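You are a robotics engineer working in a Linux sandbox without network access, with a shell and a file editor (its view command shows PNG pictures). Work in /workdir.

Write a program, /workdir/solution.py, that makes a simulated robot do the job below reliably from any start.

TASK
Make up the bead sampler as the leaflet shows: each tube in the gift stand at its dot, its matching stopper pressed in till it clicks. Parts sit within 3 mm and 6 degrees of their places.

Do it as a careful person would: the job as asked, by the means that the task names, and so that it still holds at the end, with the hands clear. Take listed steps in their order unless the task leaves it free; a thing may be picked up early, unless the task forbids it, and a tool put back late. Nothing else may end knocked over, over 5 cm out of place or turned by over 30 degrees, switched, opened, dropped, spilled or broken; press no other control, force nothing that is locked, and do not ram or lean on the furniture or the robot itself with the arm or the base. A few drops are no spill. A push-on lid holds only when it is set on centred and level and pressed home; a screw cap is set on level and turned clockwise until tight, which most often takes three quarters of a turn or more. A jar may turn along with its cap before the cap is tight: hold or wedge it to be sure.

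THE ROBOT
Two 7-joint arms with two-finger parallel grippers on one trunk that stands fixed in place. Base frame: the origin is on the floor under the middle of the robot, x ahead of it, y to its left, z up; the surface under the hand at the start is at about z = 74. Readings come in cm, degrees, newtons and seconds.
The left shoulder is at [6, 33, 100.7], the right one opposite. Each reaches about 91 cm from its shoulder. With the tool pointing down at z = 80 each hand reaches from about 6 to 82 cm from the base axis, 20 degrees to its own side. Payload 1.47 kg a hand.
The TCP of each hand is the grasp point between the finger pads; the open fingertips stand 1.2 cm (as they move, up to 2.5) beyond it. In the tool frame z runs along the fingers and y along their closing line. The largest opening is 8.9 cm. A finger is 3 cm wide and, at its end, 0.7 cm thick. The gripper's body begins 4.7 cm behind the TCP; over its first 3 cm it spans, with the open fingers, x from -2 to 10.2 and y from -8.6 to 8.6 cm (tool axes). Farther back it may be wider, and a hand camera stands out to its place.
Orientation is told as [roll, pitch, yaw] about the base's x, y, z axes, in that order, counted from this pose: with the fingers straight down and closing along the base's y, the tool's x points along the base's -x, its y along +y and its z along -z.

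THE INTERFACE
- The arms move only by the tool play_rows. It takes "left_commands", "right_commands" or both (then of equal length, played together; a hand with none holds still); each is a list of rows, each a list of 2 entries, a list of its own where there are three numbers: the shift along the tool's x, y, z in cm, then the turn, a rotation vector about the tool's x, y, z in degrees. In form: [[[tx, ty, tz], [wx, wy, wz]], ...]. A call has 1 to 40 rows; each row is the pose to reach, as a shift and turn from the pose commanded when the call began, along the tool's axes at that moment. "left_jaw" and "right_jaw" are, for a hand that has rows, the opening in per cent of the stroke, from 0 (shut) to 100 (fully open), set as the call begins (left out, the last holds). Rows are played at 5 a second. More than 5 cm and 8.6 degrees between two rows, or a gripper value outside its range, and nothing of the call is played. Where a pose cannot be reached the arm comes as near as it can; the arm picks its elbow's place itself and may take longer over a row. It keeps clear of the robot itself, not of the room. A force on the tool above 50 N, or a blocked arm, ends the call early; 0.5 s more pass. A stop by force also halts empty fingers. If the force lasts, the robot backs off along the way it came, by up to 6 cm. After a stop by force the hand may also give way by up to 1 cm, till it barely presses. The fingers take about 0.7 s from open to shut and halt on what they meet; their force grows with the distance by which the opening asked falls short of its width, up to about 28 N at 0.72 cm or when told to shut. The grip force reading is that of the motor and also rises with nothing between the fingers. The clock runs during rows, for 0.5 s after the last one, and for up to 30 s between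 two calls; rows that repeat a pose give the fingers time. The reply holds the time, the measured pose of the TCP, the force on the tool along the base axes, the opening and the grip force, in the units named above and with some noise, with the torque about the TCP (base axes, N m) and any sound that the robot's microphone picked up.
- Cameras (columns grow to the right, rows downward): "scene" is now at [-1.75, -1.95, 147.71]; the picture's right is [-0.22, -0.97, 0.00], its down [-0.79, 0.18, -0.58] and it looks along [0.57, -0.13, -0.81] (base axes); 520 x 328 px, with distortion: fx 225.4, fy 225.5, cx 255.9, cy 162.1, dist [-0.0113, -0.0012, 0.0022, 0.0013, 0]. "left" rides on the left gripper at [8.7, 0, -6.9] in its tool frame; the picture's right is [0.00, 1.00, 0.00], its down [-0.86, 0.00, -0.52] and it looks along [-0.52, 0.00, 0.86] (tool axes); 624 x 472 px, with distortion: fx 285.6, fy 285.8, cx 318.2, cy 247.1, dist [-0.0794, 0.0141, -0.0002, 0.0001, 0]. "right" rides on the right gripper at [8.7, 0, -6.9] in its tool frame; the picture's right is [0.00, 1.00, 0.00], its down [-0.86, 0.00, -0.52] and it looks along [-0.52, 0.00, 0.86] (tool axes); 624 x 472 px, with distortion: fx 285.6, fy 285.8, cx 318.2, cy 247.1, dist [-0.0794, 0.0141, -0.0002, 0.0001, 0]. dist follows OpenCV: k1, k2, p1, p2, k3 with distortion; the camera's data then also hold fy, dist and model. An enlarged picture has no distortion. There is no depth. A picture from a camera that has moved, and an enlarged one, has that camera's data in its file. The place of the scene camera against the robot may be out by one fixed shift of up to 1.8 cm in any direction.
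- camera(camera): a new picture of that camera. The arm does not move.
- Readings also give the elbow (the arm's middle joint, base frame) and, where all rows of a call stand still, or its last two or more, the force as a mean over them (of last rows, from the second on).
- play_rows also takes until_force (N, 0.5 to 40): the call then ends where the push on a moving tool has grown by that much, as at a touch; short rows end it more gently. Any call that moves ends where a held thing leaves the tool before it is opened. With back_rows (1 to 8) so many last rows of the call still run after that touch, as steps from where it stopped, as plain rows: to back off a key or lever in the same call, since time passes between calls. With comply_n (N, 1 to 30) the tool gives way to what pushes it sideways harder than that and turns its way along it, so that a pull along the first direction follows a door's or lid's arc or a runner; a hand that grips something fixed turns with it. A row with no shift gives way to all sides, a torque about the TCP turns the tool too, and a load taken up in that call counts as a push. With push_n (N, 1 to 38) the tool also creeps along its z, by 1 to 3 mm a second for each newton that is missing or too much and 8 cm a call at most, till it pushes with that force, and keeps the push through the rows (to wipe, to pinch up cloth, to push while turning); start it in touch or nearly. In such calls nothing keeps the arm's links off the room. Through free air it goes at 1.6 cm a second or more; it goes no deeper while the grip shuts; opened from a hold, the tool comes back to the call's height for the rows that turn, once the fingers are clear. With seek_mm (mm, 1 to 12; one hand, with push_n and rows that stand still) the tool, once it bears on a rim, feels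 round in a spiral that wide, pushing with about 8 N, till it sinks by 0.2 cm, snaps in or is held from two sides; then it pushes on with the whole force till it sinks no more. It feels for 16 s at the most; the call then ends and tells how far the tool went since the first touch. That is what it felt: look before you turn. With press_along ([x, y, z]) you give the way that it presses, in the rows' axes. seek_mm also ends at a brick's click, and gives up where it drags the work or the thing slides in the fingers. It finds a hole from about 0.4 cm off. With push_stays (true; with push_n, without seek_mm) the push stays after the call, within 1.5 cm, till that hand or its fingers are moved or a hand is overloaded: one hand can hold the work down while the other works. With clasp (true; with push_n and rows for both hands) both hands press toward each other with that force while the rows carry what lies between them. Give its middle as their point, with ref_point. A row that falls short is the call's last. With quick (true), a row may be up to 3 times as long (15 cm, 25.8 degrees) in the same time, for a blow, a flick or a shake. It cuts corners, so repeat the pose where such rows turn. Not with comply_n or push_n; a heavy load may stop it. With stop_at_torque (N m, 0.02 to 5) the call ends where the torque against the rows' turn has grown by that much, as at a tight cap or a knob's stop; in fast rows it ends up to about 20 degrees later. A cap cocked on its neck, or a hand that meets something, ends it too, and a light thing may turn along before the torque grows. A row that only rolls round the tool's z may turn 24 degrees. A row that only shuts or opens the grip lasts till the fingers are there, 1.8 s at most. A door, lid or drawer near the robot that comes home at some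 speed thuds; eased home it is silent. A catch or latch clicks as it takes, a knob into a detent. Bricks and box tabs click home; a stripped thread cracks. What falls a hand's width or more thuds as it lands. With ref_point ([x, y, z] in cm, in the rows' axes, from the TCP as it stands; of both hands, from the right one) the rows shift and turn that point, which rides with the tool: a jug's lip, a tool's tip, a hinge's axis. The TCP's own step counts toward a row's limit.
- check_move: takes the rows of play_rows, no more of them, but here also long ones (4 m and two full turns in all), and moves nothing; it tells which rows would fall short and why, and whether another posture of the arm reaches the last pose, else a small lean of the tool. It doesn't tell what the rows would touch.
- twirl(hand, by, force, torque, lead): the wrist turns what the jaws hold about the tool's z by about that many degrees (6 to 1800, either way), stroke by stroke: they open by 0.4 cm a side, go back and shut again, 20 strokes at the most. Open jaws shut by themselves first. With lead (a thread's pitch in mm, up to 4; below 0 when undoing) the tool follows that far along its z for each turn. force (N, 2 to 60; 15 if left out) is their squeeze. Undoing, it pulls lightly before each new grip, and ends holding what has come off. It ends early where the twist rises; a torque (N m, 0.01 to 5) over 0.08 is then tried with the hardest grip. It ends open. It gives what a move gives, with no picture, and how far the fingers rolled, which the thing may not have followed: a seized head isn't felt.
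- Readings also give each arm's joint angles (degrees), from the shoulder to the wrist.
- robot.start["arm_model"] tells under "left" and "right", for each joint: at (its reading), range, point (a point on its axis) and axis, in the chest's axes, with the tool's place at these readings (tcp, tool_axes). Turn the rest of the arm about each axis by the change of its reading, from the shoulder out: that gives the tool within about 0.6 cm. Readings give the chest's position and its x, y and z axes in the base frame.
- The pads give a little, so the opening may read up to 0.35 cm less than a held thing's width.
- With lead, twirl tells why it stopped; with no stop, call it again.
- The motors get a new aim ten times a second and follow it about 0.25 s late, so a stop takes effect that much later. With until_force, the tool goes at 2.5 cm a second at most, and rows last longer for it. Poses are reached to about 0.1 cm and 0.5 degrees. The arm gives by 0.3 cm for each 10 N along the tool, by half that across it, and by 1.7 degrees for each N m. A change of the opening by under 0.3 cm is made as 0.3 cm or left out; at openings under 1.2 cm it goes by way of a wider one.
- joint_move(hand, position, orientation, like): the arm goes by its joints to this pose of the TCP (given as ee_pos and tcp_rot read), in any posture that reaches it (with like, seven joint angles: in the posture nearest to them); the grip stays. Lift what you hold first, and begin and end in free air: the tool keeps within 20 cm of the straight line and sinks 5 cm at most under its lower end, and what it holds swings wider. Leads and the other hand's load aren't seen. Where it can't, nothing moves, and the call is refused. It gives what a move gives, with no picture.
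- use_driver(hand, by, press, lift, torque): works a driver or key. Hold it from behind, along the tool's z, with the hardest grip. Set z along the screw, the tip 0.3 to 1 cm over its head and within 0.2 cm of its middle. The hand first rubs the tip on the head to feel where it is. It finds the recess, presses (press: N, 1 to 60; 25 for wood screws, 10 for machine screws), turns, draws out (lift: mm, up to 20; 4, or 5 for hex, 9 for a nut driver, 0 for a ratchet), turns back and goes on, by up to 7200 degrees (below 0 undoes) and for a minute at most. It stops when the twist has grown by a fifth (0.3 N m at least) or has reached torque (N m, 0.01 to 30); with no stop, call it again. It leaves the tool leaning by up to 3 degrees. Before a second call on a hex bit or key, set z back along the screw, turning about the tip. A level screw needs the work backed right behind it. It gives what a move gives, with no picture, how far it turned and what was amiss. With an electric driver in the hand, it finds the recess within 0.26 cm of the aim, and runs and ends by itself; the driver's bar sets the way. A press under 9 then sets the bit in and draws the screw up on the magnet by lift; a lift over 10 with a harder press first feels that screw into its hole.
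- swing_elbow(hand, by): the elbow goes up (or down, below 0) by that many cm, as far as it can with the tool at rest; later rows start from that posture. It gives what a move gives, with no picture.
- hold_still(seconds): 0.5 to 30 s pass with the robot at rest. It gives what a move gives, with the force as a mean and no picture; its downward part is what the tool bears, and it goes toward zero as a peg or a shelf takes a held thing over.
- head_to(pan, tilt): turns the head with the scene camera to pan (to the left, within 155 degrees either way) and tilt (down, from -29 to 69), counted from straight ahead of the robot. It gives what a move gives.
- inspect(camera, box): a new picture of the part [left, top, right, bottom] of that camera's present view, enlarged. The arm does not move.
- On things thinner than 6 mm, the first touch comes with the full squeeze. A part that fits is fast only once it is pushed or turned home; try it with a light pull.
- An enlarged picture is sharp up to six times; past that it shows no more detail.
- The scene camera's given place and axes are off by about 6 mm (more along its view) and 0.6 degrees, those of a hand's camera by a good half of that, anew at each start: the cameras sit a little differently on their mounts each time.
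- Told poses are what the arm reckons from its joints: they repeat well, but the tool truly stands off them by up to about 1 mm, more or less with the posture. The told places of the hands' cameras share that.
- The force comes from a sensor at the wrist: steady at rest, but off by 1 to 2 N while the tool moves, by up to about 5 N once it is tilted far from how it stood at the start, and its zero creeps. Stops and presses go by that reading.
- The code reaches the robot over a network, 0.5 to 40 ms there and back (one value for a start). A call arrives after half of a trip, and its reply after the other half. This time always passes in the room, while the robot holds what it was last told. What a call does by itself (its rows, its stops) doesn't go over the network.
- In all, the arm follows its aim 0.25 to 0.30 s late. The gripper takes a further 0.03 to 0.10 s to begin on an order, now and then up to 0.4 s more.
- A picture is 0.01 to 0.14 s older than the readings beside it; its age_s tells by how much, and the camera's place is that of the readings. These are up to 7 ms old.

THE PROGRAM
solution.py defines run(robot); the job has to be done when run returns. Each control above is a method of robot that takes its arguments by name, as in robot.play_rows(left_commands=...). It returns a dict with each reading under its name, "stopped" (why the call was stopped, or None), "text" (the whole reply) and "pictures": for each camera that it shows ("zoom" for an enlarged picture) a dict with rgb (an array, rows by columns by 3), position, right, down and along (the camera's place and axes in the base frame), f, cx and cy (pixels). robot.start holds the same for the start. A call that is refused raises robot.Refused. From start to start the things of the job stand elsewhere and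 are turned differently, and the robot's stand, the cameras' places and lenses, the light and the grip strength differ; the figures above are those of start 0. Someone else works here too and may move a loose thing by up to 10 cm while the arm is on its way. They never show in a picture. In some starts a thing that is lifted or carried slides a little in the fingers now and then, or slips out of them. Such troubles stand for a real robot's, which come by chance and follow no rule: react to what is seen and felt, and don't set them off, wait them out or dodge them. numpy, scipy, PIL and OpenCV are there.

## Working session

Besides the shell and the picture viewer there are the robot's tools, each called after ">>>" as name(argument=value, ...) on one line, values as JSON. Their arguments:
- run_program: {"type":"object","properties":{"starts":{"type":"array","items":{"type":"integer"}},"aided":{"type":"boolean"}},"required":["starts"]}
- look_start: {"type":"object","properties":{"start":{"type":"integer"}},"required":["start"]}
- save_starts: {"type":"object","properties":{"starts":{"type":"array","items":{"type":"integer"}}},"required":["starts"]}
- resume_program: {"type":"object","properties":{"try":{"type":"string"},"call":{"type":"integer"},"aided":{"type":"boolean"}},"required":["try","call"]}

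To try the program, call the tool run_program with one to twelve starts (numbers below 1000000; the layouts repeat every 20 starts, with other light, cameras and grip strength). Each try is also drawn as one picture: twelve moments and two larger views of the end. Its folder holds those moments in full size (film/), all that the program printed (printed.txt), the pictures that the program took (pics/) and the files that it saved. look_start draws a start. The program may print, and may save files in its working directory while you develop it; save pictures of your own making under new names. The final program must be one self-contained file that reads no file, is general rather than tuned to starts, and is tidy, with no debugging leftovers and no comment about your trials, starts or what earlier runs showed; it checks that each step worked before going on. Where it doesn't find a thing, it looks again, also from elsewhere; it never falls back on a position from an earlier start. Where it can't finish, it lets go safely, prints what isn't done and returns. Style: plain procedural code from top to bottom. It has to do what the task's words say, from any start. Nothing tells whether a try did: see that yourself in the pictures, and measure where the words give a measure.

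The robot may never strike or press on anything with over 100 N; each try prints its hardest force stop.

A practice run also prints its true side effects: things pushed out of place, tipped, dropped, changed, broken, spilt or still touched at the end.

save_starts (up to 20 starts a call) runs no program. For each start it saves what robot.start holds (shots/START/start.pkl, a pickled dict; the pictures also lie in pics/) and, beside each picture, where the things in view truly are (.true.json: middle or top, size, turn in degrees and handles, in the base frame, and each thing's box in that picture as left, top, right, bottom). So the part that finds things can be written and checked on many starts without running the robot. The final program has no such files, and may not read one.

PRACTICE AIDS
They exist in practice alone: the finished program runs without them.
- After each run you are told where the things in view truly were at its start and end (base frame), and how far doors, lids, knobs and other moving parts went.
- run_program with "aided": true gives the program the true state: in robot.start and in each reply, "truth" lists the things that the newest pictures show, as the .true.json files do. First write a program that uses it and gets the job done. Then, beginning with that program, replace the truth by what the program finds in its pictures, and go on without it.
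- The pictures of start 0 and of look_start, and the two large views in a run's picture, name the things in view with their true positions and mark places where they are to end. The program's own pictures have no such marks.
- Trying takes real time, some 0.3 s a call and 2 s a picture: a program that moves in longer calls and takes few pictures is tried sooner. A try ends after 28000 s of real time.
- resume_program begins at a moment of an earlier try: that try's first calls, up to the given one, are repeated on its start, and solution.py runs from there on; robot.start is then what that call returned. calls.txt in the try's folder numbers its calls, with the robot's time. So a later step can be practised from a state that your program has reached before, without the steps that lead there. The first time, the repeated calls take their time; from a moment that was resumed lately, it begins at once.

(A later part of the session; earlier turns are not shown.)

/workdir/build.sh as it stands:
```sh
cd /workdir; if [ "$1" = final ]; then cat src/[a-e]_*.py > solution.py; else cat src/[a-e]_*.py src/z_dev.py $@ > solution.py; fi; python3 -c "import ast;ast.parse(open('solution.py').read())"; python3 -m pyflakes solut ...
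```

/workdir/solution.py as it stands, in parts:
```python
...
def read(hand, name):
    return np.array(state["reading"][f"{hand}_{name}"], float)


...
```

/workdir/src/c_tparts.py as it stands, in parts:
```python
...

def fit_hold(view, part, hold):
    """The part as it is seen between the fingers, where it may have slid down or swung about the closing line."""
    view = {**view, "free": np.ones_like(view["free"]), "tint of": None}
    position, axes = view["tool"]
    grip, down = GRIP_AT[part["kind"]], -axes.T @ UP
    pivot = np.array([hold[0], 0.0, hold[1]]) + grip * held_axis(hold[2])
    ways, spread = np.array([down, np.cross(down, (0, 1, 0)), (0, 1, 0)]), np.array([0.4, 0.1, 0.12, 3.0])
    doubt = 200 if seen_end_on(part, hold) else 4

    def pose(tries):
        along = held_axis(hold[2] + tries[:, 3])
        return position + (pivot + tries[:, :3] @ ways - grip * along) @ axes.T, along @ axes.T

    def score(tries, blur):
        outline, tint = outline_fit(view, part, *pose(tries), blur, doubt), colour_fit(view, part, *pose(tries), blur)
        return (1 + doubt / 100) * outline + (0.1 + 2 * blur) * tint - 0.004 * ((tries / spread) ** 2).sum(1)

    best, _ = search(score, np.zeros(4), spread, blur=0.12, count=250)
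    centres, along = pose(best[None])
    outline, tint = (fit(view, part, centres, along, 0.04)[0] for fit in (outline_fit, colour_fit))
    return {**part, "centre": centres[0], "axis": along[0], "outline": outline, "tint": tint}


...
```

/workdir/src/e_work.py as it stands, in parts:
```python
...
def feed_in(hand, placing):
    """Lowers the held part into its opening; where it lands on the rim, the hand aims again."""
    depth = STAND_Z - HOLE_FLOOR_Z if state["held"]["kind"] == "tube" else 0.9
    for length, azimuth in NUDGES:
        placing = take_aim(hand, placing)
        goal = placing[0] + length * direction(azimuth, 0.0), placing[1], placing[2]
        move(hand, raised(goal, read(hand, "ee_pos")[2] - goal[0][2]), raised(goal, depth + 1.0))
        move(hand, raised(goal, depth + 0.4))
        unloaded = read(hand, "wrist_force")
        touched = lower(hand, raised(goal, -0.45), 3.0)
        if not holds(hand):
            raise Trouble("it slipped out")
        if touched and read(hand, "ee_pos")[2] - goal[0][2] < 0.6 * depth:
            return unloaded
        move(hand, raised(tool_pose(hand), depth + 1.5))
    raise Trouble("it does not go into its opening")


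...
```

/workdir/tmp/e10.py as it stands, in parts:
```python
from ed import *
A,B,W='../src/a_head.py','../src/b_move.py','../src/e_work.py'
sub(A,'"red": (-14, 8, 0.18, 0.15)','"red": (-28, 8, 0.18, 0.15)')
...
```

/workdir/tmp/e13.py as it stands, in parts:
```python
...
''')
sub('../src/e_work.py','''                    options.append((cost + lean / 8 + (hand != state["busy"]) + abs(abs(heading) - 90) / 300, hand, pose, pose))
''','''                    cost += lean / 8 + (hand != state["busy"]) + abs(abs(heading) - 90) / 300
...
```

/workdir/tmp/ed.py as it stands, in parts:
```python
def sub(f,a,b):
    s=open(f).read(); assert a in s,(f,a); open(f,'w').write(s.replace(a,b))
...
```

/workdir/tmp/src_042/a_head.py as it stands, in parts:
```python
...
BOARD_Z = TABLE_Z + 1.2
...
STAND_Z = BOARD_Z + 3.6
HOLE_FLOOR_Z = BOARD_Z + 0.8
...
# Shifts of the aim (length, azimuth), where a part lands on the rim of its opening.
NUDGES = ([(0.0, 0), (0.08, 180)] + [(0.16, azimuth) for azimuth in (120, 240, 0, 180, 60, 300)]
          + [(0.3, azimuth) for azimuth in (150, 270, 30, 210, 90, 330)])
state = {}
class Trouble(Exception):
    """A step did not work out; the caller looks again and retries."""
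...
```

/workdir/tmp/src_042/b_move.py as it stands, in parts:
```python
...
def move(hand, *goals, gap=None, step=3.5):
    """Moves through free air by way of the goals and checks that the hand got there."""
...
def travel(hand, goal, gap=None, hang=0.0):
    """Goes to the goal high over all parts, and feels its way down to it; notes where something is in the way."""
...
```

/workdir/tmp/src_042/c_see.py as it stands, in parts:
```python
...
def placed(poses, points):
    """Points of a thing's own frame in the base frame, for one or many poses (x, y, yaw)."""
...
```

View /workdir/runs/043_start1009/film.png

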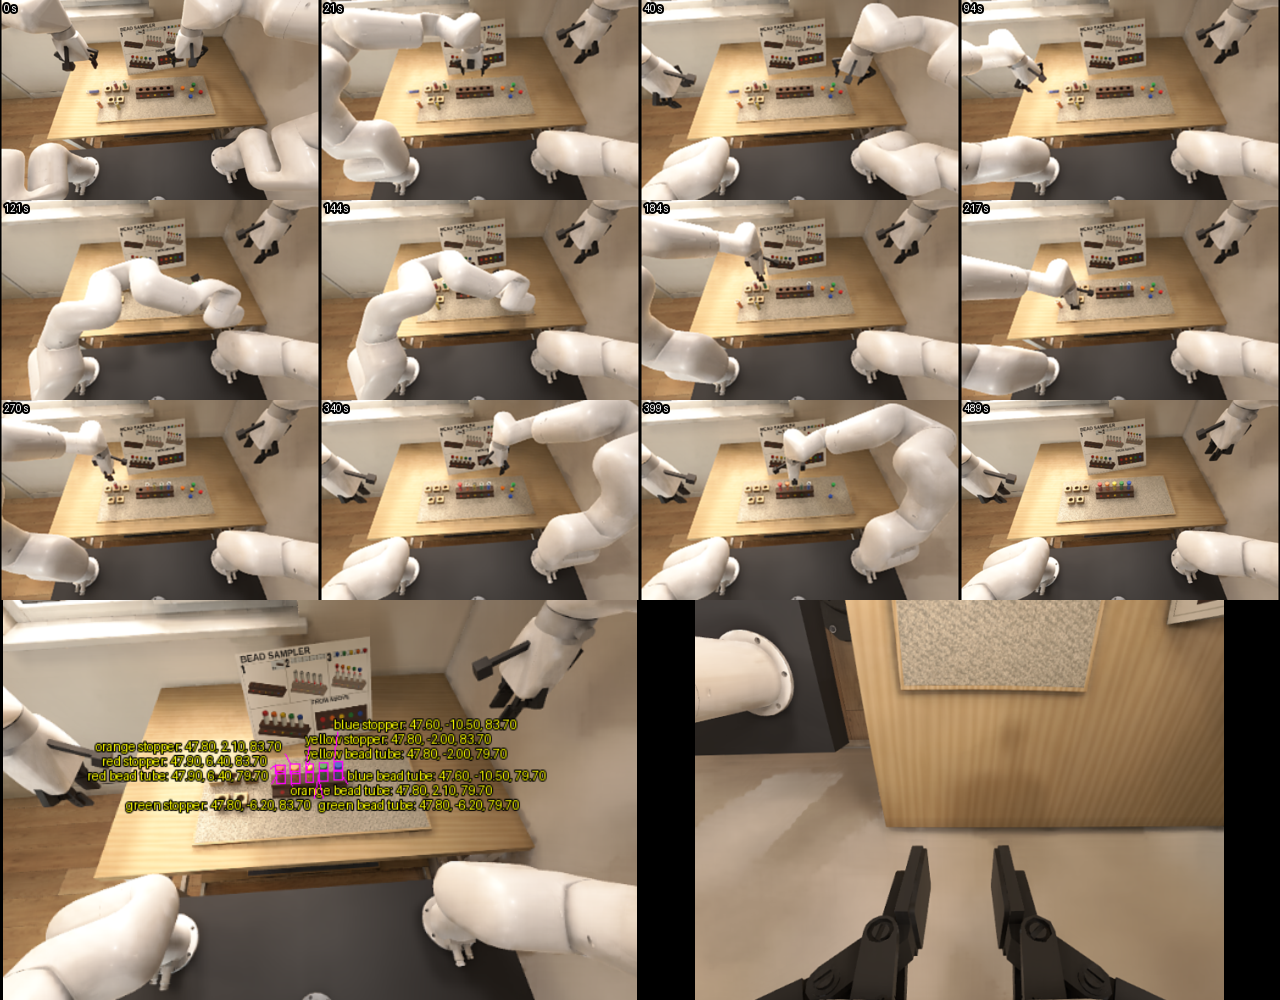

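```bash
cd /workdir; ls runs/043_start1009 runs/041_start309; cp solution.py tmp/final_042.py; cat > tmp/rims.py <<'E'
import glob,re,sys
for f in sorted(glob.glob('/workdir/runs/0[34]*/printed.txt')):
    if int(f.split('/')[-2][:3])<int(sys.argv[1]): continue
    L=open(f).read().split('\n'); cur=None; out=[]
    for l in L:
        if ' look_into ' in l: name=' '.join(l.split('look_into')[1].split()[:2])
        if ' plan_to_seat ' in l and 'None' not in l:
            m=re.findall(r'\], (-?[\d.]+), (-?[\d.]+)\)',l); cur=[name,l.split('(')[1][:4],m[-1],0,[]]; out.append(cur)
        if ' see_opening [' in l and cur: cur[3]+=1; cur[4].append(l.split('see_opening')[1].split(']')[0].split('[')[1].split()[:2])
    for c in out:
        if c[3]>1 or abs(float(c[2][1]))>17: print(f.split('/')[-2],*c[:4],c[4][:1],c[4][-1:])
E
python3 tmp/rims.py 30
```

```text
runs/041_start309:
calls.txt
film
film.png
fits.pkl
joints.txt
log.pkl
pics
printed.txt
solution.py

runs/043_start1009:
calls.txt
film
film.png
pics
printed.txt
solution.py
030_start145 orange stopper righ ('-90.00', '54.78') 2 [['0.08', '0.3']] [['0.1', '0.27']]
031_start129 blue tube left ('45.00', '-34.85') 1 [['0.02', '0.01']] [['0.02', '0.01']]
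031_start129 yellow stopper righ ('-90.00', '35.88') 1 [['0.06', '0.12']] [['0.06', '0.12']]
031_start140 blue tube left ('75.00', '64.50') 1 [['-0.04', '0.15']] [['-0.04', '0.15']]
031_start140 yellow tube left ('60.00', '64.11') 1 [['-0.01', '0.17']] [['-0.01', '0.17']]
031_start140 orange tube left ('90.00', '0.00') 2 [['-0.12', '0.09']] [['-0.12', '0.1']]
031_start140 red stopper righ ('-90.00', '0.00') 2 [['-0.02', '0.07']] [['0.01', '0.06']]
031_start140 yellow stopper righ ('-270.00', '59.30') 1 [['0.03', '-0.14']] [['0.03', '-0.14']]
031_start141 orange stopper righ ('-90.00', '59.03') 1 [['0.08', '0.25']] [['0.08', '0.25']]
031_start141 blue stopper righ ('-90.00', '65.02') 0 [] []
031_start141 blue stopper righ ('-90.00', '65.03') 0 [] []
031_start141 blue stopper righ ('-90.00', '64.99') 0 [] []
031_start141 blue stopper righ ('-90.00', '64.81') 0 [] []
031_start141 blue stopper righ ('-90.00', '64.75') 0 [] []
031_start141 blue stopper righ ('-90.00', '64.77') 0 [] []
031_start141 blue stopper righ ('-90.00', '65.08') 0 [] []
031_start141 blue stopper righ ('-90.00', '64.79') 0 [] []
031_start141 blue stopper righ ('-90.00', '64.96') 0 [] []
031_start141 blue stopper righ ('-90.00', '64.86') 0 [] []
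031_start141 blue stopper righ ('-90.00', '64.97') 0 [] []
031_start141 blue stopper righ ('-90.00', '64.94') 0 [] []
031_start141 blue stopper righ ('-90.00', '64.71') 0 [] []
031_start141 blue stopper righ ('-90.00', '64.88') 0 [] []
031_start141 blue stopper righ ('-90.00', '64.84') 0 [] []
031_start141 blue stopper righ ('-90.00', '64.90') 0 [] []
031_start141 blue stopper righ ('-90.00', '64.80') 0 [] []
031_start141 blue stopper righ ('-90.00', '64.86') 0 [] []
031_start141 blue stopper righ ('-90.00', '59.09') 1 [['0.04', '0.16']] [['0.04', '0.16']]
031_start142 red tube left ('75.00', '65.33') 0 [] []
031_start142 orange stopper righ ('-60.00', '0.04') 2 [['0.04', '-0.18']] [['0.06', '0.02']]
031_start144 orange tube left ('75.00', '63.99') 1 [['0.05', '0.01']] [['0.05', '0.01']]
031_start144 red stopper righ ('-90.00', '51.15') 1 [['0.05', '0.14']] [['0.05', '0.14']]
031_start144 yellow stopper righ ('-90.00', '0.00') 14 [['0.09', '0.04']] [['0.02', '0.07']]
031_start144 yellow stopper righ ('-90.00', '63.12') 1 [['0.01', '0.29']] [['0.01', '0.29']]
031_start145 blue tube left ('75.00', '64.77') 1 [['-0.05', '0.08']] [['-0.05', '0.08']]
031_start145 green tube left ('60.00', '63.97') 0 [] []
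031_start145 green tube left ('60.00', '64.06') 0 [] []
031_start145 green tube righ ('-225.00', '63.79') 0 [] []
031_start145 green tube left ('60.00', '64.45') 0 [] []
031_start145 green tube righ ('-225.00', '64.93') 0 [] []
031_start145 orange tube left ('90.00', '0.00') 2 [['-0.16', '-0.07']] [['-0.14', '-0.08']]
031_start145 green tube righ ('-90.00', '63.93') 0 [] []
031_start145 red stopper righ ('-225.00', '56.22') 1 [['0.24', '-0.13']] [['0.24', '-0.13']]
031_start145 yellow stopper righ ('-90.00', '0.00') 2 [['0.05', '0.15']] [['0.02', '0.16']]
032_start140 red stopper righ ('-90.00', '55.10') 3 [['-0.01', '0.14']] [['-0.08', '0.17']]
032_start141 yellow tube righ ('-225.00', '64.96') 1 [['0.17', '-0.17']] [['0.17', '-0.17']]
032_start141 blue stopper righ ('-75.00', '56.95') 1 [['0.07', '0.17']] [['0.07', '0.17']]
032_start142 red tube left ('90.00', '24.54') 1 [['-0.16', '0.09']] [['-0.16', '0.09']]
032_start144 blue tube left ('75.00', '64.34') 2 [['-0.', '0.04']] [['0.06', '0.16']]
032_start145 red stopper righ ('-90.00', '0.00') 2 [['0.14', '0.01']] [['0.05', '-0.07']]
032_start145 yellow stopper left ('90.00', '55.70') 0 [] []
032_start145 blue stopper righ ('-90.00', '64.57') 0 [] []
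032_start145 blue stopper righ ('-90.00', '57.11') 2 [['0.12', '0.19']] [['0.1', '0.2']]
032_start145 blue stopper righ ('-75.00', '36.19') 6 [['-0.02', '-0.18']] [['0.12', '-0.19']]
032_start145 blue stopper left ('90.00', '44.10') 2 [['-0.06', '0.79']] [['-0.09', '0.67']]
034_start206 blue tube left ('135.00', '25.00') 1 [['0.2', '0.04']] [['0.2', '0.04']]
034_start206 green tube righ ('-90.00', '15.00') 2 [['0.03', '0.04']] [['0.06', '-0.02']]
034_start206 orange stopper righ ('-105.00', '10.00') 2 [['0.05', '0.07']] [['0.04', '0.04']]
034_start207 blue tube left ('135.00', '30.00') 1 [['-0.19', '0.02']] [['-0.19', '0.02']]
034_start207 green tube left ('120.00', '25.00') 2 [['-0.16', '-0.01']] [['-0.17', '-0.']]
034_start207 orange tube left ('105.00', '20.00') 1 [['-0.17', '-0.']] [['-0.17', '-0.']]
034_start217 blue tube left ('135.00', '25.00') 1 [['-0.02', '0.04']] [['-0.02', '0.04']]
034_start217 green tube left ('105.00', '25.00') 1 [['-0.04', '0.01']] [['-0.04', '0.01']]
034_start217 blue stopper righ ('-90.00', '0.00') 2 [['0.14', '0.11']] [['0.12', '0.11']]
034_start218 orange tube left ('90.00', '0.00') 2 [['0.09', '0.14']] [['0.11', '0.11']]
035_start205 red tube left ('90.00', '0.00') 2 [['0.09', '-0.01']] [['0.1', '0.01']]
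036_start209 blue tube left ('45.00', '-34.29') 1 [['-0.11', '-0.05']] [['-0.11', '-0.05']]
036_start214 yellow stopper righ ('-90.00', '0.00') 2 [['0.01', '-0.04']] [['0.01', '-0.09']]
036_start215 green tube left ('105.00', '24.68') 0 [] []
037_start145 red stopper left ('75.00', '46.72') 0 [] []
037_start145 green stopper righ ('-90.00', '60.13') 0 [] []
037_start145 blue stopper righ ('-90.00', '0.00') 2 [['0.09', '-0.02']] [['0.09', '-0.06']]
037_start146 blue tube left ('135.00', '25.00') 1 [['-0.1', '0.05']] [['-0.1', '0.05']]
037_start146 red stopper righ ('-210.00', '64.73') 0 [] []
037_start146 green stopper righ ('-90.00', '53.90') 0 [] []
037_start223 blue tube left ('210.00', '64.61') 1 [['-0.17', '-0.04']] [['-0.17', '-0.04']]
037_start223 orange tube left ('255.00', '-24.59') 1 [['-0.1', '0.08']] [['-0.1', '0.08']]
037_start223 orange stopper righ ('-90.00', '59.46') 0 [] []
037_start223 yellow stopper righ ('-90.00', '54.90') 0 [] []
037_start229 blue tube left ('210.00', '64.75') 0 [] []
037_start229 blue tube left ('45.00', '-34.29') 7 [['-0.03', '-0.02']] [['-0.2', '-0.08']]
037_start229 green tube righ ('-225.00', '64.60') 1 [['-0.05', '-0.2']] [['-0.05', '-0.2']]
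037_start237 blue tube left ('135.00', '25.00') 0 [] []
037_start237 green tube left ('135.00', '20.00') 1 [['0.01', '-0.05']] [['0.01', '-0.05']]
037_start237 blue tube left ('195.00', '64.15') 5 [['-0.07', '-0.06']] [['-0.38', '-0.06']]
037_start237 orange stopper righ ('-90.00', '56.41') 0 [] []
037_start237 yellow stopper righ ('-90.00', '54.78') 0 [] []
037_start237 blue stopper righ ('-90.00', '62.84') 0 [] []
037_start238 orange stopper righ ('-90.00', '44.98') 0 [] []
038_start238 yellow tube left ('90.00', '0.00') 2 [['0.01', '-0.08']] [['0.02', '-0.09']]
038_start238 red stopper left ('90.00', '-17.07') 0 [] []
038_start243 green tube left ('240.00', '-34.09') 1 [['0.04', '0.02']] [['0.04', '0.02']]
038_start247 blue tube left ('135.00', '30.00') 1 [['-0.15', '0.11']] [['-0.15', '0.11']]
038_start247 green tube left ('120.00', '25.00') 1 [['-0.07', '0.11']] [['-0.07', '0.11']]
038_start247 orange tube left ('105.00', '20.00') 1 [['0.04', '0.14']] [['0.04', '0.14']]
038_start247 orange stopper righ ('-90.00', '59.23') 0 [] []
038_start247 blue stopper righ ('-90.00', '64.56') 0 [] []
038_start255 red tube left ('90.00', '24.75') 1 [['-0.07', '0.17']] [['-0.07', '0.17']]
038_start255 orange stopper righ ('-90.00', '57.81') 0 [] []
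038_start259 red stopper righ ('-90.00', '52.88') 0 [] []
038_start259 orange stopper righ ('-90.00', '51.28') 0 [] []
039_start261 blue tube righ ('-90.00', '-19.32') 1 [['0.', '-0.12']] [['0.', '-0.12']]
039_start261 yellow tube righ ('-90.00', '26.14') 0 [] []
039_start261 yellow tube righ ('-90.00', '-34.02') 0 [] []
039_start261 yellow tube righ ('-90.00', '26.37') 0 [] []
039_start261 yellow tube righ ('-90.00', '19.48') 0 [] []
039_start261 yellow tube righ ('-270.00', '-33.46') 1 [['0.07', '0.14']] [['0.07', '0.14']]
039_start261 red stopper left ('90.00', '52.14') 0 [] []
039_start261 orange stopper left ('75.00', '-34.42') 0 [] []
039_start261 yellow stopper righ ('-90.00', '58.75') 0 [] []
039_start261 blue stopper righ ('-90.00', '42.44') 0 [] []
039_start261 blue tube left ('210.00', '63.88') 5 [['-0.36', '-0.23']] [['-0.41', '-0.2']]
039_start266 blue tube left ('135.00', '25.00') 1 [['-0.1', '0.31']] [['-0.1', '0.31']]
039_start266 yellow tube righ ('-90.00', '26.55') 0 [] []
039_start266 yellow tube righ ('-60.00', '-26.60') 0 [] []
039_start266 yellow tube righ ('-90.00', '26.54') 0 [] []
039_start266 yellow tube righ ('-270.00', '-27.93') 0 [] []
039_start266 yellow tube righ ('-90.00', '26.79') 0 [] []
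039_start266 red stopper left ('90.00', '61.15') 0 [] []
039_start266 orange stopper righ ('-90.00', '59.11') 0 [] []
039_start266 green stopper left ('120.00', '56.25') 0 [] []
039_start270 blue tube left ('135.00', '15.00') 2 [['0.14', '-0.07']] [['0.13', '-0.03']]
039_start270 red tube left ('75.00', '62.21') 2 [['0.07', '0.18']] [['-0.05', '0.2']]
039_start270 blue stopper righ ('-90.00', '41.38') 0 [] []
039_start270 blue tube righ ('-90.00', '64.67') 1 [['0.09', '0.12']] [['0.09', '0.12']]
039_start272 blue tube left ('60.00', '64.83') 1 [['0.11', '0.1']] [['0.11', '0.1']]
039_start272 orange stopper righ ('-90.00', '59.22') 0 [] []
039_start272 yellow stopper righ ('-90.00', '55.70') 0 [] []
039_start278 red tube left ('90.00', '51.80') 6 [['-0.05', '0.15']] [['-0.22', '0.31']]
039_start278 orange stopper left ('90.00', '-35.23') 0 [] []
039_start278 yellow stopper righ ('-90.00', '23.70') 0 [] []
040_start264 blue tube left ('75.00', '63.70') 1 [['-0.08', '0.11']] [['-0.08', '0.11']]
040_start266 blue tube left ('135.00', '25.00') 0 [] []
040_start266 blue tube left ('135.00', '25.00') 1 [['-0.09', '0.28']] [['-0.09', '0.28']]
040_start266 green tube righ ('-225.00', '64.99') 0 [] []
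040_start266 green tube righ ('-225.00', '64.33') 1 [['0.09', '-0.17']] [['0.09', '-0.17']]
040_start266 yellow tube left ('90.00', '65.22') 2 [['0.18', '0.05']] [['0.2', '0.02']]
040_start266 red stopper left ('90.00', '60.11') 0 [] []
040_start266 yellow stopper left ('90.00', '35.82') 0 [] []
040_start266 green stopper righ ('-90.00', '61.70') 0 [] []
040_start266 blue stopper righ ('-90.00', '36.60') 0 [] []
040_start266 blue stopper righ ('-90.00', '66.22') 0 [] []
040_start266 blue stopper righ ('-90.00', '61.34') 0 [] []
040_start266 blue stopper righ ('-90.00', '61.54') 0 [] []
040_start266 blue stopper righ ('-90.00', '66.83') 0 [] []
040_start266 blue tube left ('195.00', '63.47') 8 [['-0.36', '0.21']] [['-0.31', '0.2']]
040_start266 blue stopper righ ('-120.00', '54.87') 1 [['-0.09', '-0.11']] [['-0.09', '-0.11']]
040_start272 blue tube left ('75.00', '51.63') 0 [] []
040_start272 blue tube left ('60.00', '59.43') 0 [] []
040_start272 blue tube left ('75.00', '54.52') 1 [['0.04', '0.08']] [['0.04', '0.08']]
040_start272 orange tube left ('60.00', '63.88') 1 [['0.06', '0.19']] [['0.06', '0.19']]
040_start272 red stopper righ ('-210.00', '64.88') 0 [] []
040_start272 orange stopper righ ('-90.00', '54.96') 0 [] []
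040_start272 green stopper righ ('-90.00', '60.45') 0 [] []
040_start283 blue tube left ('210.00', '64.87') 1 [['-0.14', '-0.05']] [['-0.14', '-0.05']]
040_start283 yellow tube left ('60.00', '62.53') 1 [['0.14', '0.15']] [['0.14', '0.15']]
041_start301 blue stopper righ ('-90.00', '0.00') 2 [['0.15', '0.07']] [['0.13', '0.05']]
041_start304 yellow tube left ('90.00', '0.00') 2 [['0.03', '-0.13']] [['0.01', '-0.13']]
041_start304 orange tube left ('90.00', '0.00') 2 [['0.02', '-0.13']] [['0.04', '-0.14']]
041_start304 blue stopper righ ('-90.00', '0.00') 2 [['0.03', '0.11']] [['-0.01', '0.1']]
041_start306 blue tube left ('135.00', '25.00') 1 [['0.01', '0.14']] [['0.01', '0.14']]
041_start309 blue tube left ('225.00', '63.70') 7 [['0.19', '-0.06']] [['-0.09', '-0.21']]
```

```bash
cd /workdir; cat > tmp/push.py <<'E'

def find_everything_then_push():
    _fe()
    s = state["stand"]
    a = placed(s, (7.0, -9.0, BOARD_Z + 3.0)); b = placed(s, (0.0, -9.0, BOARD_Z + 3.0))
    travel("right", (a, -90.0, 0.0), gap=0.0)
    move("right", (b, -90.0, 0.0), step=0.5)
    move("right", (a, -90.0, 0.0), step=1.0)
    raise Trouble("test over")
_fe = find_everything
find_everything = find_everything_then_push
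E
sh build.sh tmp/push.py
```

```text
(no output)
```

>>> run_program(starts=[309], aided=true)

```text
start 309: the program ran to its end; ended at 85 s after 44 calls; force stops 0; side effects: none; picture: runs/044_start309/film.png
truly, at the start (base frame, cm): red bead tube middle [51.5, 21.5, 79.2], turned -90.0 degrees; orange bead tube middle [39.4, 29.9, 78.9], turned -127.0 degrees; yellow bead tube middle [37.5, 19.3, 78.9], turned 26.0 degrees; green bead tube middle [51.5, 16.0, 79.2], turned -90.0 degrees; blue bead tube middle [51.6, 37.2, 75.1], turned -179.0 degrees; red stopper middle [45.0, -30.1, 76.2], turned -45.0 degrees; orange stopper middle [48.8, -19.6, 76.2], turned -180.0 degrees; yellow stopper middle [47.0, -25.0, 76.2], turned -90.0 degrees; green stopper middle [51.0, -26.9, 76.2], turned -5.0 degrees; blue stopper middle [42.4, -23.3, 76.2], turned 75.0 degrees; walnut gift stand middle [47.5, -2.0, 77.0], turned -90.0 degrees; cream project board middle [45.0, -2.0, 75.8], turned -90.0 degrees
truly, at the end (base frame, cm): red bead tube middle [51.5, 21.5, 79.2], turned -90.0 degrees; orange bead tube middle [39.4, 29.9, 78.9], turned -127.0 degrees; yellow bead tube middle [37.5, 19.3, 78.9], turned 26.0 degrees; green bead tube middle [51.5, 16.0, 79.2], turned -90.0 degrees; blue bead tube middle [51.6, 37.2, 75.1], turned -179.0 degrees; red stopper middle [45.0, -30.1, 76.2], turned -45.0 degrees; orange stopper middle [48.8, -19.6, 76.2], turned -180.0 degrees; yellow stopper middle [47.0, -25.0, 76.2], turned -90.0 degrees; green stopper middle [51.0, -26.9, 76.2], turned -5.0 degrees; blue stopper middle [42.4, -23.3, 76.2], turned 75.0 degrees
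```

```bash
cd /workdir; sh build.sh final; cmp solution.py tmp/final_042.py && echo restored; ls runs | tail -2
```

```text
restored
043_start1011
044_start309
```

View /workdir/runs/044_start309/film.png

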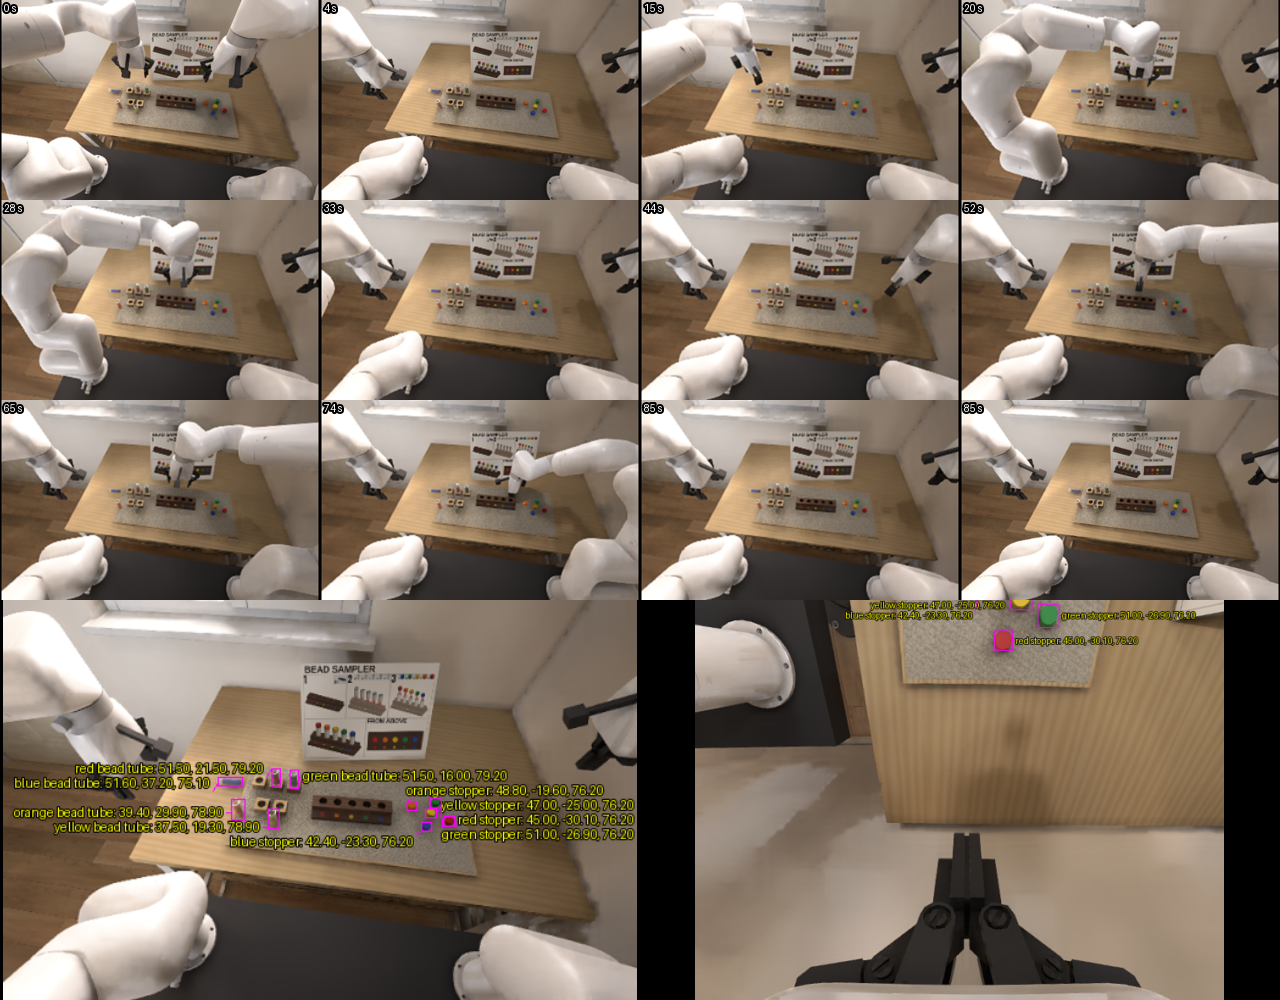

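```bash
cd /workdir; ls runs/041_start309/pics | head -8; for r in 037_start237 039_start261 040_start266 039_start278 037_start229; do echo == $r; awk '/plan_to_seat/{p=$0; n=0; buf=""} /see_opening|fit_hold|lower True/{buf=buf "\n" $0} /see_opening \[/{n++} /refit seat_part/{if(n>4){print p buf; print $0}; n=0}' runs/$r/printed.txt | sed 's/ \[[0-9.]*\]$//; s/^ *#[0-9]* [0-9]*s //; s/\[[^]]*\] -> //' | cut -c1-120 | paste -sd' ' | sed 's/fit_hold/\n/g; s/  */ /g'; done
```

```text
000_left.json
000_left.png
000_right.json
000_right.png
000_scene.json
000_scene.png
003_scene.json
003_scene.png
== 037_start237
plan_to_seat (left, ([58.08 10.01 78.33], 250.33, -25.00), ([ 65.99 -15.88 82.48], 195.00, 64.15)) 
 [-1.54 2.93 64.92] y-0.02 o0.67 
 [-1.68 3.1 63.13] y-0.01 o0.86 see_opening [-0.07 -0.06 0. ] lower True [0.03 0.02 2.69] F[ 1.8 -1.2 -0.6] 
 [-1.77 3.16 63.24] y0.03 o0.85 see_opening [-0.19 -0.07 0. ] lower True [ 0.03 -0.04 3.05] F[ 1.7 -1.6 1.1] 
 [-1.79 3.16 63.62] y0.06 o0.84 see_opening [-0.15 -0.1 0. ] lower True [ 0.07 -0.02 2.67] F[ 1.8 -1.3 0.2] 
 [-1.74 3.1 63.32] y0.05 o0.84 see_opening [-0.39 -0.09 0. ] lower True [0.02 0.01 3.07] F[ 3. -1. 0.7] 
 [-1.68 3.05 63.44] y0.06 o0.84 see_opening [-0.38 -0.06 0. ] lower True [ 0.04 -0.03 0.39] F[ 2. -1.4 1.2] refit seat_part blue tube [ 67.61 -15.4 79.73] ax[0. 0. 1.] o0.95 t0.53 m1.66
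== 039_start261
plan_to_seat (left, ([49.83 13.1 78.47], 194.19, -25.00), ([ 56.51 -11.61 82.49], 210.00, 63.88)) 
 [-1.6 3.09 65.35] y-0.03 o0.71 
 [-1.76 3.21 64.08] y0.14 o0.90 see_opening [-0.36 -0.23 0. ] lower True [0. 0.01 3.04] F[ 0.4 -1. 0.6] 
 [-1.73 3.21 64.01] y0.15 o0.90 see_opening [-0.34 -0.22 0. ] lower True [-0.03 0. 3.04] F[ 0.2 -0.5 0.5] 
 [-1.8 3.37 62.81] y0.14 o0.87 see_opening [-0.46 -0.21 0. ] lower True [-0. -0.06 2.94] F[ 0.1 -1.1 1.8] 
 [-1.83 3.3 63.98] y0.16 o0.89 see_opening [-0.41 -0.19 0. ] lower True [-0.01 -0.01 3. ] F[ 0.2 -0.8 1.6] 
 [-1.79 3.25 64.33] y0.14 o0.90 see_opening [-0.41 -0.2 0. ] lower True [-0.04 -0.02 0.27] F[0.4 0.5 1.5] refit seat_part blue tube [ 57.92 -10.88 79.73] ax[0. 0. 1.] o0.95 t0.56 m1.69
== 040_start266
plan_to_seat (left, ([56.68 10.62 78.4 ], 274.63, -25.00), ([ 65.83 -15.9 82.51], 195.00, 63.47)) 
 [-1.5 2.98 65.68] y-0.05 o0.69 
 [-1.66 3.2 63.58] y-0.04 o0.91 see_opening [-0.36 0.21 0. ] lower True [ 0.02 -0.05 2.86] F[-0.3 -0.3 -0.2] 
 [-1.73 3.22 64.17] y-0.02 o0.91 see_opening [-0.34 0.2 0. ] lower True [ 0.05 -0.03 2.79] F[-0.1 -0.4 -0.2] 
 [-1.7 3.19 64.04] y-0.02 o0.91 see_opening [-0.35 0.21 0. ] lower True [-0.02 -0.05 2.82] F[-0.7 -0.2 -0.3] 
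 [-1.68 3.24 62.26] y-0.03 o0.91 see_opening [-0.34 0.21 0. ] lower True [ 0.05 -0.01 2.92] F[-0.3 -0.4 -0.5] 
 [-1.83 3.3 61.71] y-0.05 o0.91 see_opening [-0.35 0.22 0. ] lower True [ 0.01 -0.02 2.82] F[-0.3 -0.4 -1. ] 
 [-1.94 3.42 61.05] y-0.03 o0.90 see_opening [-0.33 0.21 0. ] lower True [-0.02 -0.03 2.8 ] F[-0.3 -0.2 -0.1] 
 [-2.29 3.44 60.79] y-0.03 o0.89 see_opening [-0.33 0.2 0. ] lower True [ 0.05 -0.02 2.78] F[-0.3 -0.2 -0.4] 
 [-2.2 3.2 63.07] y-0.03 o0.88 see_opening [-0.31 0.2 0. ] lower True [-0.01 -0.03 0.21] F[-0.2 0.2 -0.3] refit seat_part blue tube [ 67.53 -15.32 79.7 ] ax[0. 0. 1.] o0.95 t0.71 m1.93
== 039_start278
plan_to_seat (left, ([49.25 26.1 81.35], 332.42, -5.00), ([52.95 12.94 83.39], 90.00, 51.80)) 
 [-1.86 3.39 52.67] y-0.04 o0.89 
 [-2.5 4.09 51.81] y0.08 o0.81 see_opening [-0.05 0.15 0. ] 
 [-2.53 4.14 52.15] y0.11 o0.80 see_opening [-0.07 0.14 0. ] 
 [-2.58 4.2 52. ] y0.11 o0.80 see_opening [-0.11 0.27 0. ] 
 [-2.54 4.16 51.7 ] y0.13 o0.81 see_opening [-0.17 0.3 0. ] 
 [-2.6 4.21 51.97] y0.11 o0.80 see_opening [-0.22 0.32 0. ] 
 [-2.56 4.18 52. ] y0.13 o0.80 see_opening [-0.22 0.31 0. ] lower True [0.04 0.02 2.03] F[ 0.3 0.2 -0.3] refit seat_part red tube [52.51 11.69 79.75] ax[0. 0. 1.] o0.94 t0.93 m2.16
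== 037_start229
plan_to_seat (left, ([51.63 41.22 76.83], 89.30, 55.00), ([ 46.8 -11.51 83.46], 45.00, -34.29)) 
 [ 0.8 3.96 -33.29] y0.04 o0.56 
 [ 0.62 4.33 -31.85] y0.02 o0.69 see_opening [-0.03 -0.02 0. ] lower True [-0.01 -0.01 3.19] F[1.2 0.1 0.8] 
 [ 0.75 4.45 -31.72] y0.03 o0.74 see_opening [ 0.01 -0.01 0. ] lower True [ 0.05 -0. 2.94] F[1. 0.6 0.1] 
 [ 0.67 4.54 -30.55] y0.05 o0.77 see_opening [-0.17 -0.04 0. ] lower True [ 0.02 -0.02 3.15] F[1.1 0.4 0.3] 
 [ 0.67 4.55 -31.19] y0.09 o0.77 see_opening [-0.2 -0.05 0. ] lower True [-0.01 -0. 3.14] F[0.9 0.4 0.8] 
 [ 0.67 4.51 -31.11] y0.04 o0.76 see_opening [-0.15 -0.03 0. ] lower True [0.05 0.14 2.83] F[0.6 0.9 0.4] 
 [ 0.67 4.57 -31.04] y0.06 o0.76 see_opening [-0.2 -0.11 0. ] lower True [ 0.05 -0.02 3.14] F[1.2 0.4 0.3] 
 [ 0.73 4.45 -32.04] y0.04 o0.76 see_opening [-0.2 -0.08 0. ] lower True [ 0.01 -0.04 0.42] F[0.9 0.4 0.7] refit seat_part blue tube [ 47.7 -10.44 79.71] ax[0. 0. 1.] o0.78 t0.93 m1.69
```

```bash
cd /workdir; cat > tmp/rims2.py <<'E'
import glob,re,sys,numpy as np
R=[]
for f in sorted(glob.glob('/workdir/runs/0[345]*/printed.txt')):
    if int(f.split('/')[-2][:3])<int(sys.argv[1]): continue
    L=open(f).read().split('\n'); cur=None
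    for l in L:
        if ' look_into ' in l: name=' '.join(l.split('look_into')[1].split()[:2])
        if ' plan_to_seat ' in l and 'None' not in l:
            m=re.findall(r'\], (-?[\d.]+), (-?[\d.]+)\)',l); cur=dict(f=f.split('/')[-2],name=name,head=float(m[-1][0]),lean=float(m[-1][1]),holds=[],z=[],n=0)
        if cur and ' fit_hold ' in l:
            a,b=re.findall(r'\[([^\]]*)\]',l)[:2]; cur['holds'].append((np.array(a.split(),float),np.array(b.split(),float)))
        if cur and ' see_opening [' in l: cur['n']+=1
        if cur and ' lower True' in l: cur['z'].append(float(re.findall(r'\[([^\]]*)\]',l)[0].split()[2]))
        if cur and 'refit seat_part' in l:
            if 'tube' in name and cur['z'] and len(cur['holds'])>1: R.append(cur)
            cur=None
for lo,hi in ((-40,-15),(-1,1),(9,35),(45,70)):
    S=[r for r in R if lo<r['lean']<hi]
    print(lo,hi,len(S),'tries',np.bincount([r['n'] for r in S]),'z',np.percentile([r['z'][-1] for r in S],[10,50,90]).round(2),
      'pre-grip',np.median([r['holds'][0][1]-r['holds'][0][0] for r in S],0).round(2),'aim',np.median([r['holds'][1][1]-r['holds'][1][0] for r in S],0).round(2))
    if lo>40 or hi<0:
        for r in S: print('   ',r['f'],r['name'],r['head'],r['lean'],r['n'],r['z'][-1],(r['holds'][1][1]-r['holds'][1][0]).round(2))
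E
python3 tmp/rims2.py 30
```

```text
-40 -15 7 tries [0 6 0 0 0 0 0 1] z [0.4  0.42 0.48] pre-grip [-0.12  0.15 -2.59] aim [-0.03  0.22 -1.34]
    031_start129 blue tube 45.0 -34.85 1 0.47 [-0.1   0.23 -1.62]
    036_start209 blue tube 45.0 -34.29 1 0.38 [-0.02  0.3  -2.51]
    037_start223 orange tube 255.0 -24.59 1 0.41 [ 0.01  0.12 -1.29]
    037_start229 blue tube 45.0 -34.29 7 0.42 [-0.14  0.32  2.96]
    038_start243 green tube 240.0 -34.09 1 0.42 [ 0.04  0.22 -3.06]
    039_start261 blue tube -90.0 -19.32 1 0.49 [-0.03  0.12 -0.2 ]
    039_start261 yellow tube -270.0 -33.46 1 0.48 [-0.33  0.05 -1.34]
-1 1 196 tries [  0 189   7] z [0.41 0.47 0.51] pre-grip [ 0.04 -0.01 -0.24] aim [ 0.    0.03 -0.08]
9 35 39 tries [ 0 36  3] z [0.39 0.47 0.52] pre-grip [ 0.02 -0.02  0.09] aim [-0.01  0.02  0.  ]
45 70 23 tries [ 0 15  3  0  0  2  1  1  1] z [0.32 0.44 0.71] pre-grip [ 0.03 -0.04  0.12] aim [-0.08  0.07 -1.26]
    031_start140 blue tube 75.0 64.5 1 0.4 [-0.12  0.11 -0.41]
    031_start140 yellow tube 60.0 64.11 1 0.53 [-0.04  0.02 -0.19]
    031_start144 orange tube 75.0 63.99 1 0.45 [-0.21  0.07  0.48]
    031_start145 blue tube 75.0 64.77 1 0.4 [-0.15  0.02 -0.05]
    032_start141 yellow tube -225.0 64.96 1 0.62 [ 0.41  0.1  -1.31]
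    032_start144 blue tube 75.0 64.34 2 0.44 [-0.13  0.13 -1.26]
    037_start223 blue tube 210.0 64.61 1 0.55 [-0.02  0.01 -1.53]
    037_start229 green tube -225.0 64.6 1 0.74 [ 0.36  0.09 -1.62]
    037_start237 blue tube 195.0 64.15 5 0.39 [-0.08  0.04 -1.57]
    039_start261 blue tube 210.0 63.88 5 0.27 [-0.15  0.16 -0.87]
    039_start270 red tube 75.0 62.21 2 0.43 [-0.03 -0.02 -1.58]
    039_start270 blue tube -90.0 64.67 1 0.53 [ 0.33 -0.03 -1.66]
    039_start272 blue tube 60.0 64.83 1 0.31 [-0.05  0.08 -4.13]
    039_start278 red tube 90.0 51.8 6 2.03 [-0.61  0.62 -0.24]
    040_start264 blue tube 75.0 63.7 1 0.36 [-0.13 -0.07 -0.33]
    040_start266 green tube -225.0 64.33 1 0.73 [ 0.28  0.21 -1.62]
    040_start266 yellow tube 90.0 65.22 2 0.6 [-0.05 -0.11 -0.04]
    040_start266 blue tube 195.0 63.47 8 0.21 [-0.13  0.12 -1.78]
    040_start272 blue tube 75.0 54.52 1 0.48 [-0.08 -0.11  1.1 ]
    040_start272 orange tube 60.0 63.88 1 0.42 [-0.16 -0.03  0.58]
    040_start283 blue tube 210.0 64.87 1 0.53 [ 0.08  0.1  -3.83]
    040_start283 yellow tube 60.0 62.53 1 0.43 [-0.08 -0.08  1.27]
    041_start309 blue tube 225.0 63.7 7 0.41 [-0.07  0.17 -2.04]
```

```bash
cd /workdir/tmp; cat > e14.py <<'E'
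from ed import *
sub('../src/e_work.py','''    """Lowers the held part into its opening; where it lands on the rim, the hand aims again."""
    depth = STAND_Z - HOLE_FLOOR_Z if state["held"]["kind"] == "tube" else 0.9
    for length, azimuth in NUDGES:
''','''    """Lowers the held part into its opening; where it lands on the rim, the hand aims again.

    A leaning hand's aim is least sure along its heading, so it tries that way first."""
    depth = STAND_Z - HOLE_FLOOR_Z if state["held"]["kind"] == "tube" else 0.9
    lengthwise = [(0.16, placing[1] + turned) for turned in (180, 0) if abs(placing[2]) > 30]
    for length, azimuth in [(0.0, 0), *lengthwise, *NUDGES]:
''')
sub('../src/a_head.py','NUDGES = ([(0.0, 0), (0.08, 180)] +','NUDGES = ([(0.08, 180)] +')
E
python3 e14.py; cd ..; sh build.sh; cat tmp/drop.py
```

```text
_go=travel; _DR={}
def travel(hand,goal,gap=None,hang=0.0):
    p=state['held']
    if p and _s._getframe(1).f_code.co_name=='take_aim':
        key=p['kind'],p['colour']
        if 'rng' not in _DR: _DR['rng']=np.random.default_rng(int(state['robot'].start['pictures']['scene']['rgb'].sum()))
        rng=_DR['rng']
        if key not in _DR:
            _DR[key]=1
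            if rng.random()<0.45:
                a=tool_pose(hand); way=route(hand,a,goal,hang); poses=[]
                for s,e in zip([a]+way,way): poses+=between(s,e,1.0,5.0)
                k=int(len(poses)*(0.15+0.85*rng.random()**0.7))
                if rng.random()<0.15: k=len(poses)-1
                pre=[w for w in way if any(np.allclose(w[0],q[0]) and abs(w[1]-q[1])+abs(w[2]-q[2])<1e-6 for q in poses[:k])]
                move(hand,*pre,poses[k])
                print('DROP',key,in_hand(hand)['centre'])
                play(hand,STILL*3,4.0); play(hand,STILL*4,0.0)
                raise Trouble('test drop')
    return _go(hand,goal,gap,hang)
```

>>> run_program(starts=[309,1009,329,349], aided=true)

```text
start 309: the program ran to its end; ended at 901 s after 565 calls; force stops 0; side effects: stopper blue is still touched; picture: runs/045_start309/film.png
truly, at the start (base frame, cm): red bead tube middle [51.5, 21.5, 79.2], turned -90.0 degrees; orange bead tube middle [39.4, 29.9, 78.9], turned -127.0 degrees; yellow bead tube middle [37.5, 19.3, 78.9], turned 26.0 degrees; green bead tube middle [51.5, 16.0, 79.2], turned -90.0 degrees; blue bead tube middle [51.6, 37.2, 75.1], turned -179.0 degrees; red stopper middle [45.0, -30.1, 76.2], turned -45.0 degrees; orange stopper middle [48.8, -19.6, 76.2], turned -180.0 degrees; yellow stopper middle [47.0, -25.0, 76.2], turned -90.0 degrees; green stopper middle [51.0, -26.9, 76.2], turned -5.0 degrees; blue stopper middle [42.4, -23.3, 76.2], turned 75.0 degrees; walnut gift stand middle [47.5, -2.0, 77.0], turned -90.0 degrees; cream project board middle [45.0, -2.0, 75.8], turned -90.0 degrees
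truly, at the end (base frame, cm): red bead tube middle [47.8, 6.3, 79.7], turned -91.0 degrees; orange bead tube middle [47.7, 2.1, 79.7], turned -128.0 degrees; yellow bead tube middle [47.7, -2.0, 79.7], turned 26.0 degrees; green bead tube middle [47.7, -6.3, 79.7], turned -92.0 degrees; blue bead tube middle [40.0, -42.7, 103.4], turned 179.0 degrees; red stopper middle [47.8, 6.3, 83.7], turned -46.0 degrees; orange stopper middle [47.7, 2.1, 83.7], turned 179.0 degrees; yellow stopper middle [47.7, -2.0, 83.7], turned -135.0 degrees; green stopper middle [47.7, -6.3, 83.7], turned -7.0 degrees; blue stopper middle [40.0, -42.2, 107.3], turned 120.0 degrees

start 1009: the program ran to its end; ended at 486 s after 324 calls; force stops 0; side effects: none; picture: runs/045_start1009/film.png
truly, at the start (base frame, cm): red bead tube middle [51.5, 21.5, 79.2], turned -90.0 degrees; orange bead tube middle [39.4, 29.9, 78.9], turned -127.0 degrees; yellow bead tube middle [37.5, 19.3, 78.9], turned 26.0 degrees; green bead tube middle [51.5, 16.0, 79.2], turned -90.0 degrees; blue bead tube middle [51.6, 37.2, 75.1], turned -179.0 degrees; red stopper middle [45.0, -30.1, 76.2], turned -45.0 degrees; orange stopper middle [48.8, -19.6, 76.2], turned -180.0 degrees; yellow stopper middle [47.0, -25.0, 76.2], turned -90.0 degrees; green stopper middle [51.0, -26.9, 76.2], turned -5.0 degrees; blue stopper middle [42.4, -23.3, 76.2], turned 75.0 degrees; walnut gift stand middle [47.5, -2.0, 77.0], turned -90.0 degrees; cream project board middle [45.0, -2.0, 75.8], turned -90.0 degrees; leaflet middle [76.9, -3.8, 87.3], turned -81.0 degrees
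truly, at the end (base frame, cm): red bead tube middle [47.8, 6.4, 79.7], turned -89.0 degrees; orange bead tube middle [47.7, 2.2, 79.7], turned -127.0 degrees; yellow bead tube middle [47.6, -2.1, 79.7], turned 25.0 degrees; green bead tube middle [47.5, -6.2, 79.7], turned -90.0 degrees; blue bead tube middle [47.3, -10.5, 79.7], turned 121.0 degrees; red stopper middle [47.8, 6.4, 83.7], turned -46.0 degrees; orange stopper middle [47.7, 2.2, 83.7], turned -180.0 degrees; yellow stopper middle [47.6, -2.1, 83.7], turned -136.0 degrees; green stopper middle [47.5, -6.2, 83.7], turned -9.0 degrees; blue stopper middle [47.3, -10.5, 83.7], turned 76.0 degrees

start 329: the program ran to its end; ended at 472 s after 314 calls; force stops 0; side effects: none; picture: runs/045_start329/film.png
truly, at the start (base frame, cm): red bead tube middle [51.5, 21.5, 79.2], turned -90.0 degrees; orange bead tube middle [39.4, 29.9, 78.9], turned -127.0 degrees; yellow bead tube middle [37.5, 19.3, 78.9], turned 26.0 degrees; green bead tube middle [51.5, 16.0, 79.2], turned -90.0 degrees; blue bead tube middle [51.6, 37.2, 75.1], turned -179.0 degrees; red stopper middle [45.0, -30.1, 76.2], turned -45.0 degrees; orange stopper middle [48.8, -19.6, 76.2], turned 180.0 degrees; yellow stopper middle [47.0, -25.0, 76.2], turned -90.0 degrees; green stopper middle [51.0, -26.9, 76.2], turned -5.0 degrees; blue stopper middle [42.4, -23.3, 76.2], turned 75.0 degrees; walnut gift stand middle [47.5, -2.0, 77.0], turned -90.0 degrees; cream project board middle [45.0, -2.0, 75.8], turned -90.0 degrees; leaflet middle [76.9, -3.8, 87.3], turned -81.0 degrees
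truly, at the end (base frame, cm): red bead tube middle [48.0, 6.2, 79.7], turned -89.0 degrees; orange bead tube middle [47.9, 2.0, 79.7], turned -127.0 degrees; yellow bead tube middle [47.9, -2.2, 79.7], turned 26.0 degrees; green bead tube middle [47.8, -6.3, 79.7], turned -90.0 degrees; blue bead tube middle [47.8, -10.6, 79.7], turned 120.0 degrees; red stopper middle [48.0, 6.2, 83.7], turned -45.0 degrees; orange stopper middle [47.9, 2.0, 83.7], turned -173.0 degrees; yellow stopper middle [47.9, -2.2, 83.7], turned -135.0 degrees; green stopper middle [47.8, -6.3, 83.7], turned -6.0 degrees; blue stopper middle [47.8, -10.6, 83.7], turned 75.0 degrees

start 349: the program ran to its end; ended at 660 s after 407 calls; force stops 0; side effects: none; picture: runs/045_start349/film.png
truly, at the start (base frame, cm): red bead tube middle [51.5, 21.5, 79.2], turned -90.0 degrees; orange bead tube middle [39.4, 29.9, 78.9], turned -127.0 degrees; yellow bead tube middle [37.5, 19.3, 78.9], turned 26.0 degrees; green bead tube middle [51.5, 16.0, 79.2], turned -90.0 degrees; blue bead tube middle [51.6, 37.2, 75.1], turned -179.0 degrees; red stopper middle [45.0, -30.1, 76.2], turned -45.0 degrees; orange stopper middle [48.8, -19.6, 76.2], turned 180.0 degrees; yellow stopper middle [47.0, -25.0, 76.2], turned -90.0 degrees; green stopper middle [51.0, -26.9, 76.2], turned -5.0 degrees; blue stopper middle [42.4, -23.3, 76.2], turned 75.0 degrees; walnut gift stand middle [47.5, -2.0, 77.0], turned -90.0 degrees; cream project board middle [45.0, -2.0, 75.8], turned -90.0 degrees; leaflet middle [76.9, -3.8, 87.3], turned -81.0 degrees
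truly, at the end (base frame, cm): red bead tube middle [47.9, 6.3, 79.7], turned -90.0 degrees; orange bead tube middle [47.9, 2.2, 79.7], turned -128.0 degrees; yellow bead tube middle [47.9, -2.1, 79.7], turned 26.0 degrees; green bead tube middle [47.9, -6.3, 79.7], turned -90.0 degrees; blue bead tube middle [47.9, -10.5, 79.7], turned 171.0 degrees; red stopper middle [47.9, 6.3, 83.7], turned -45.0 degrees; orange stopper middle [47.9, 2.2, 83.7], turned -180.0 degrees; yellow stopper middle [47.9, -2.1, 83.7], turned -168.0 degrees; green stopper middle [47.9, -6.3, 83.7], turned -5.0 degrees; blue stopper middle [47.9, -10.5, 83.7], turned 75.0 degrees
```

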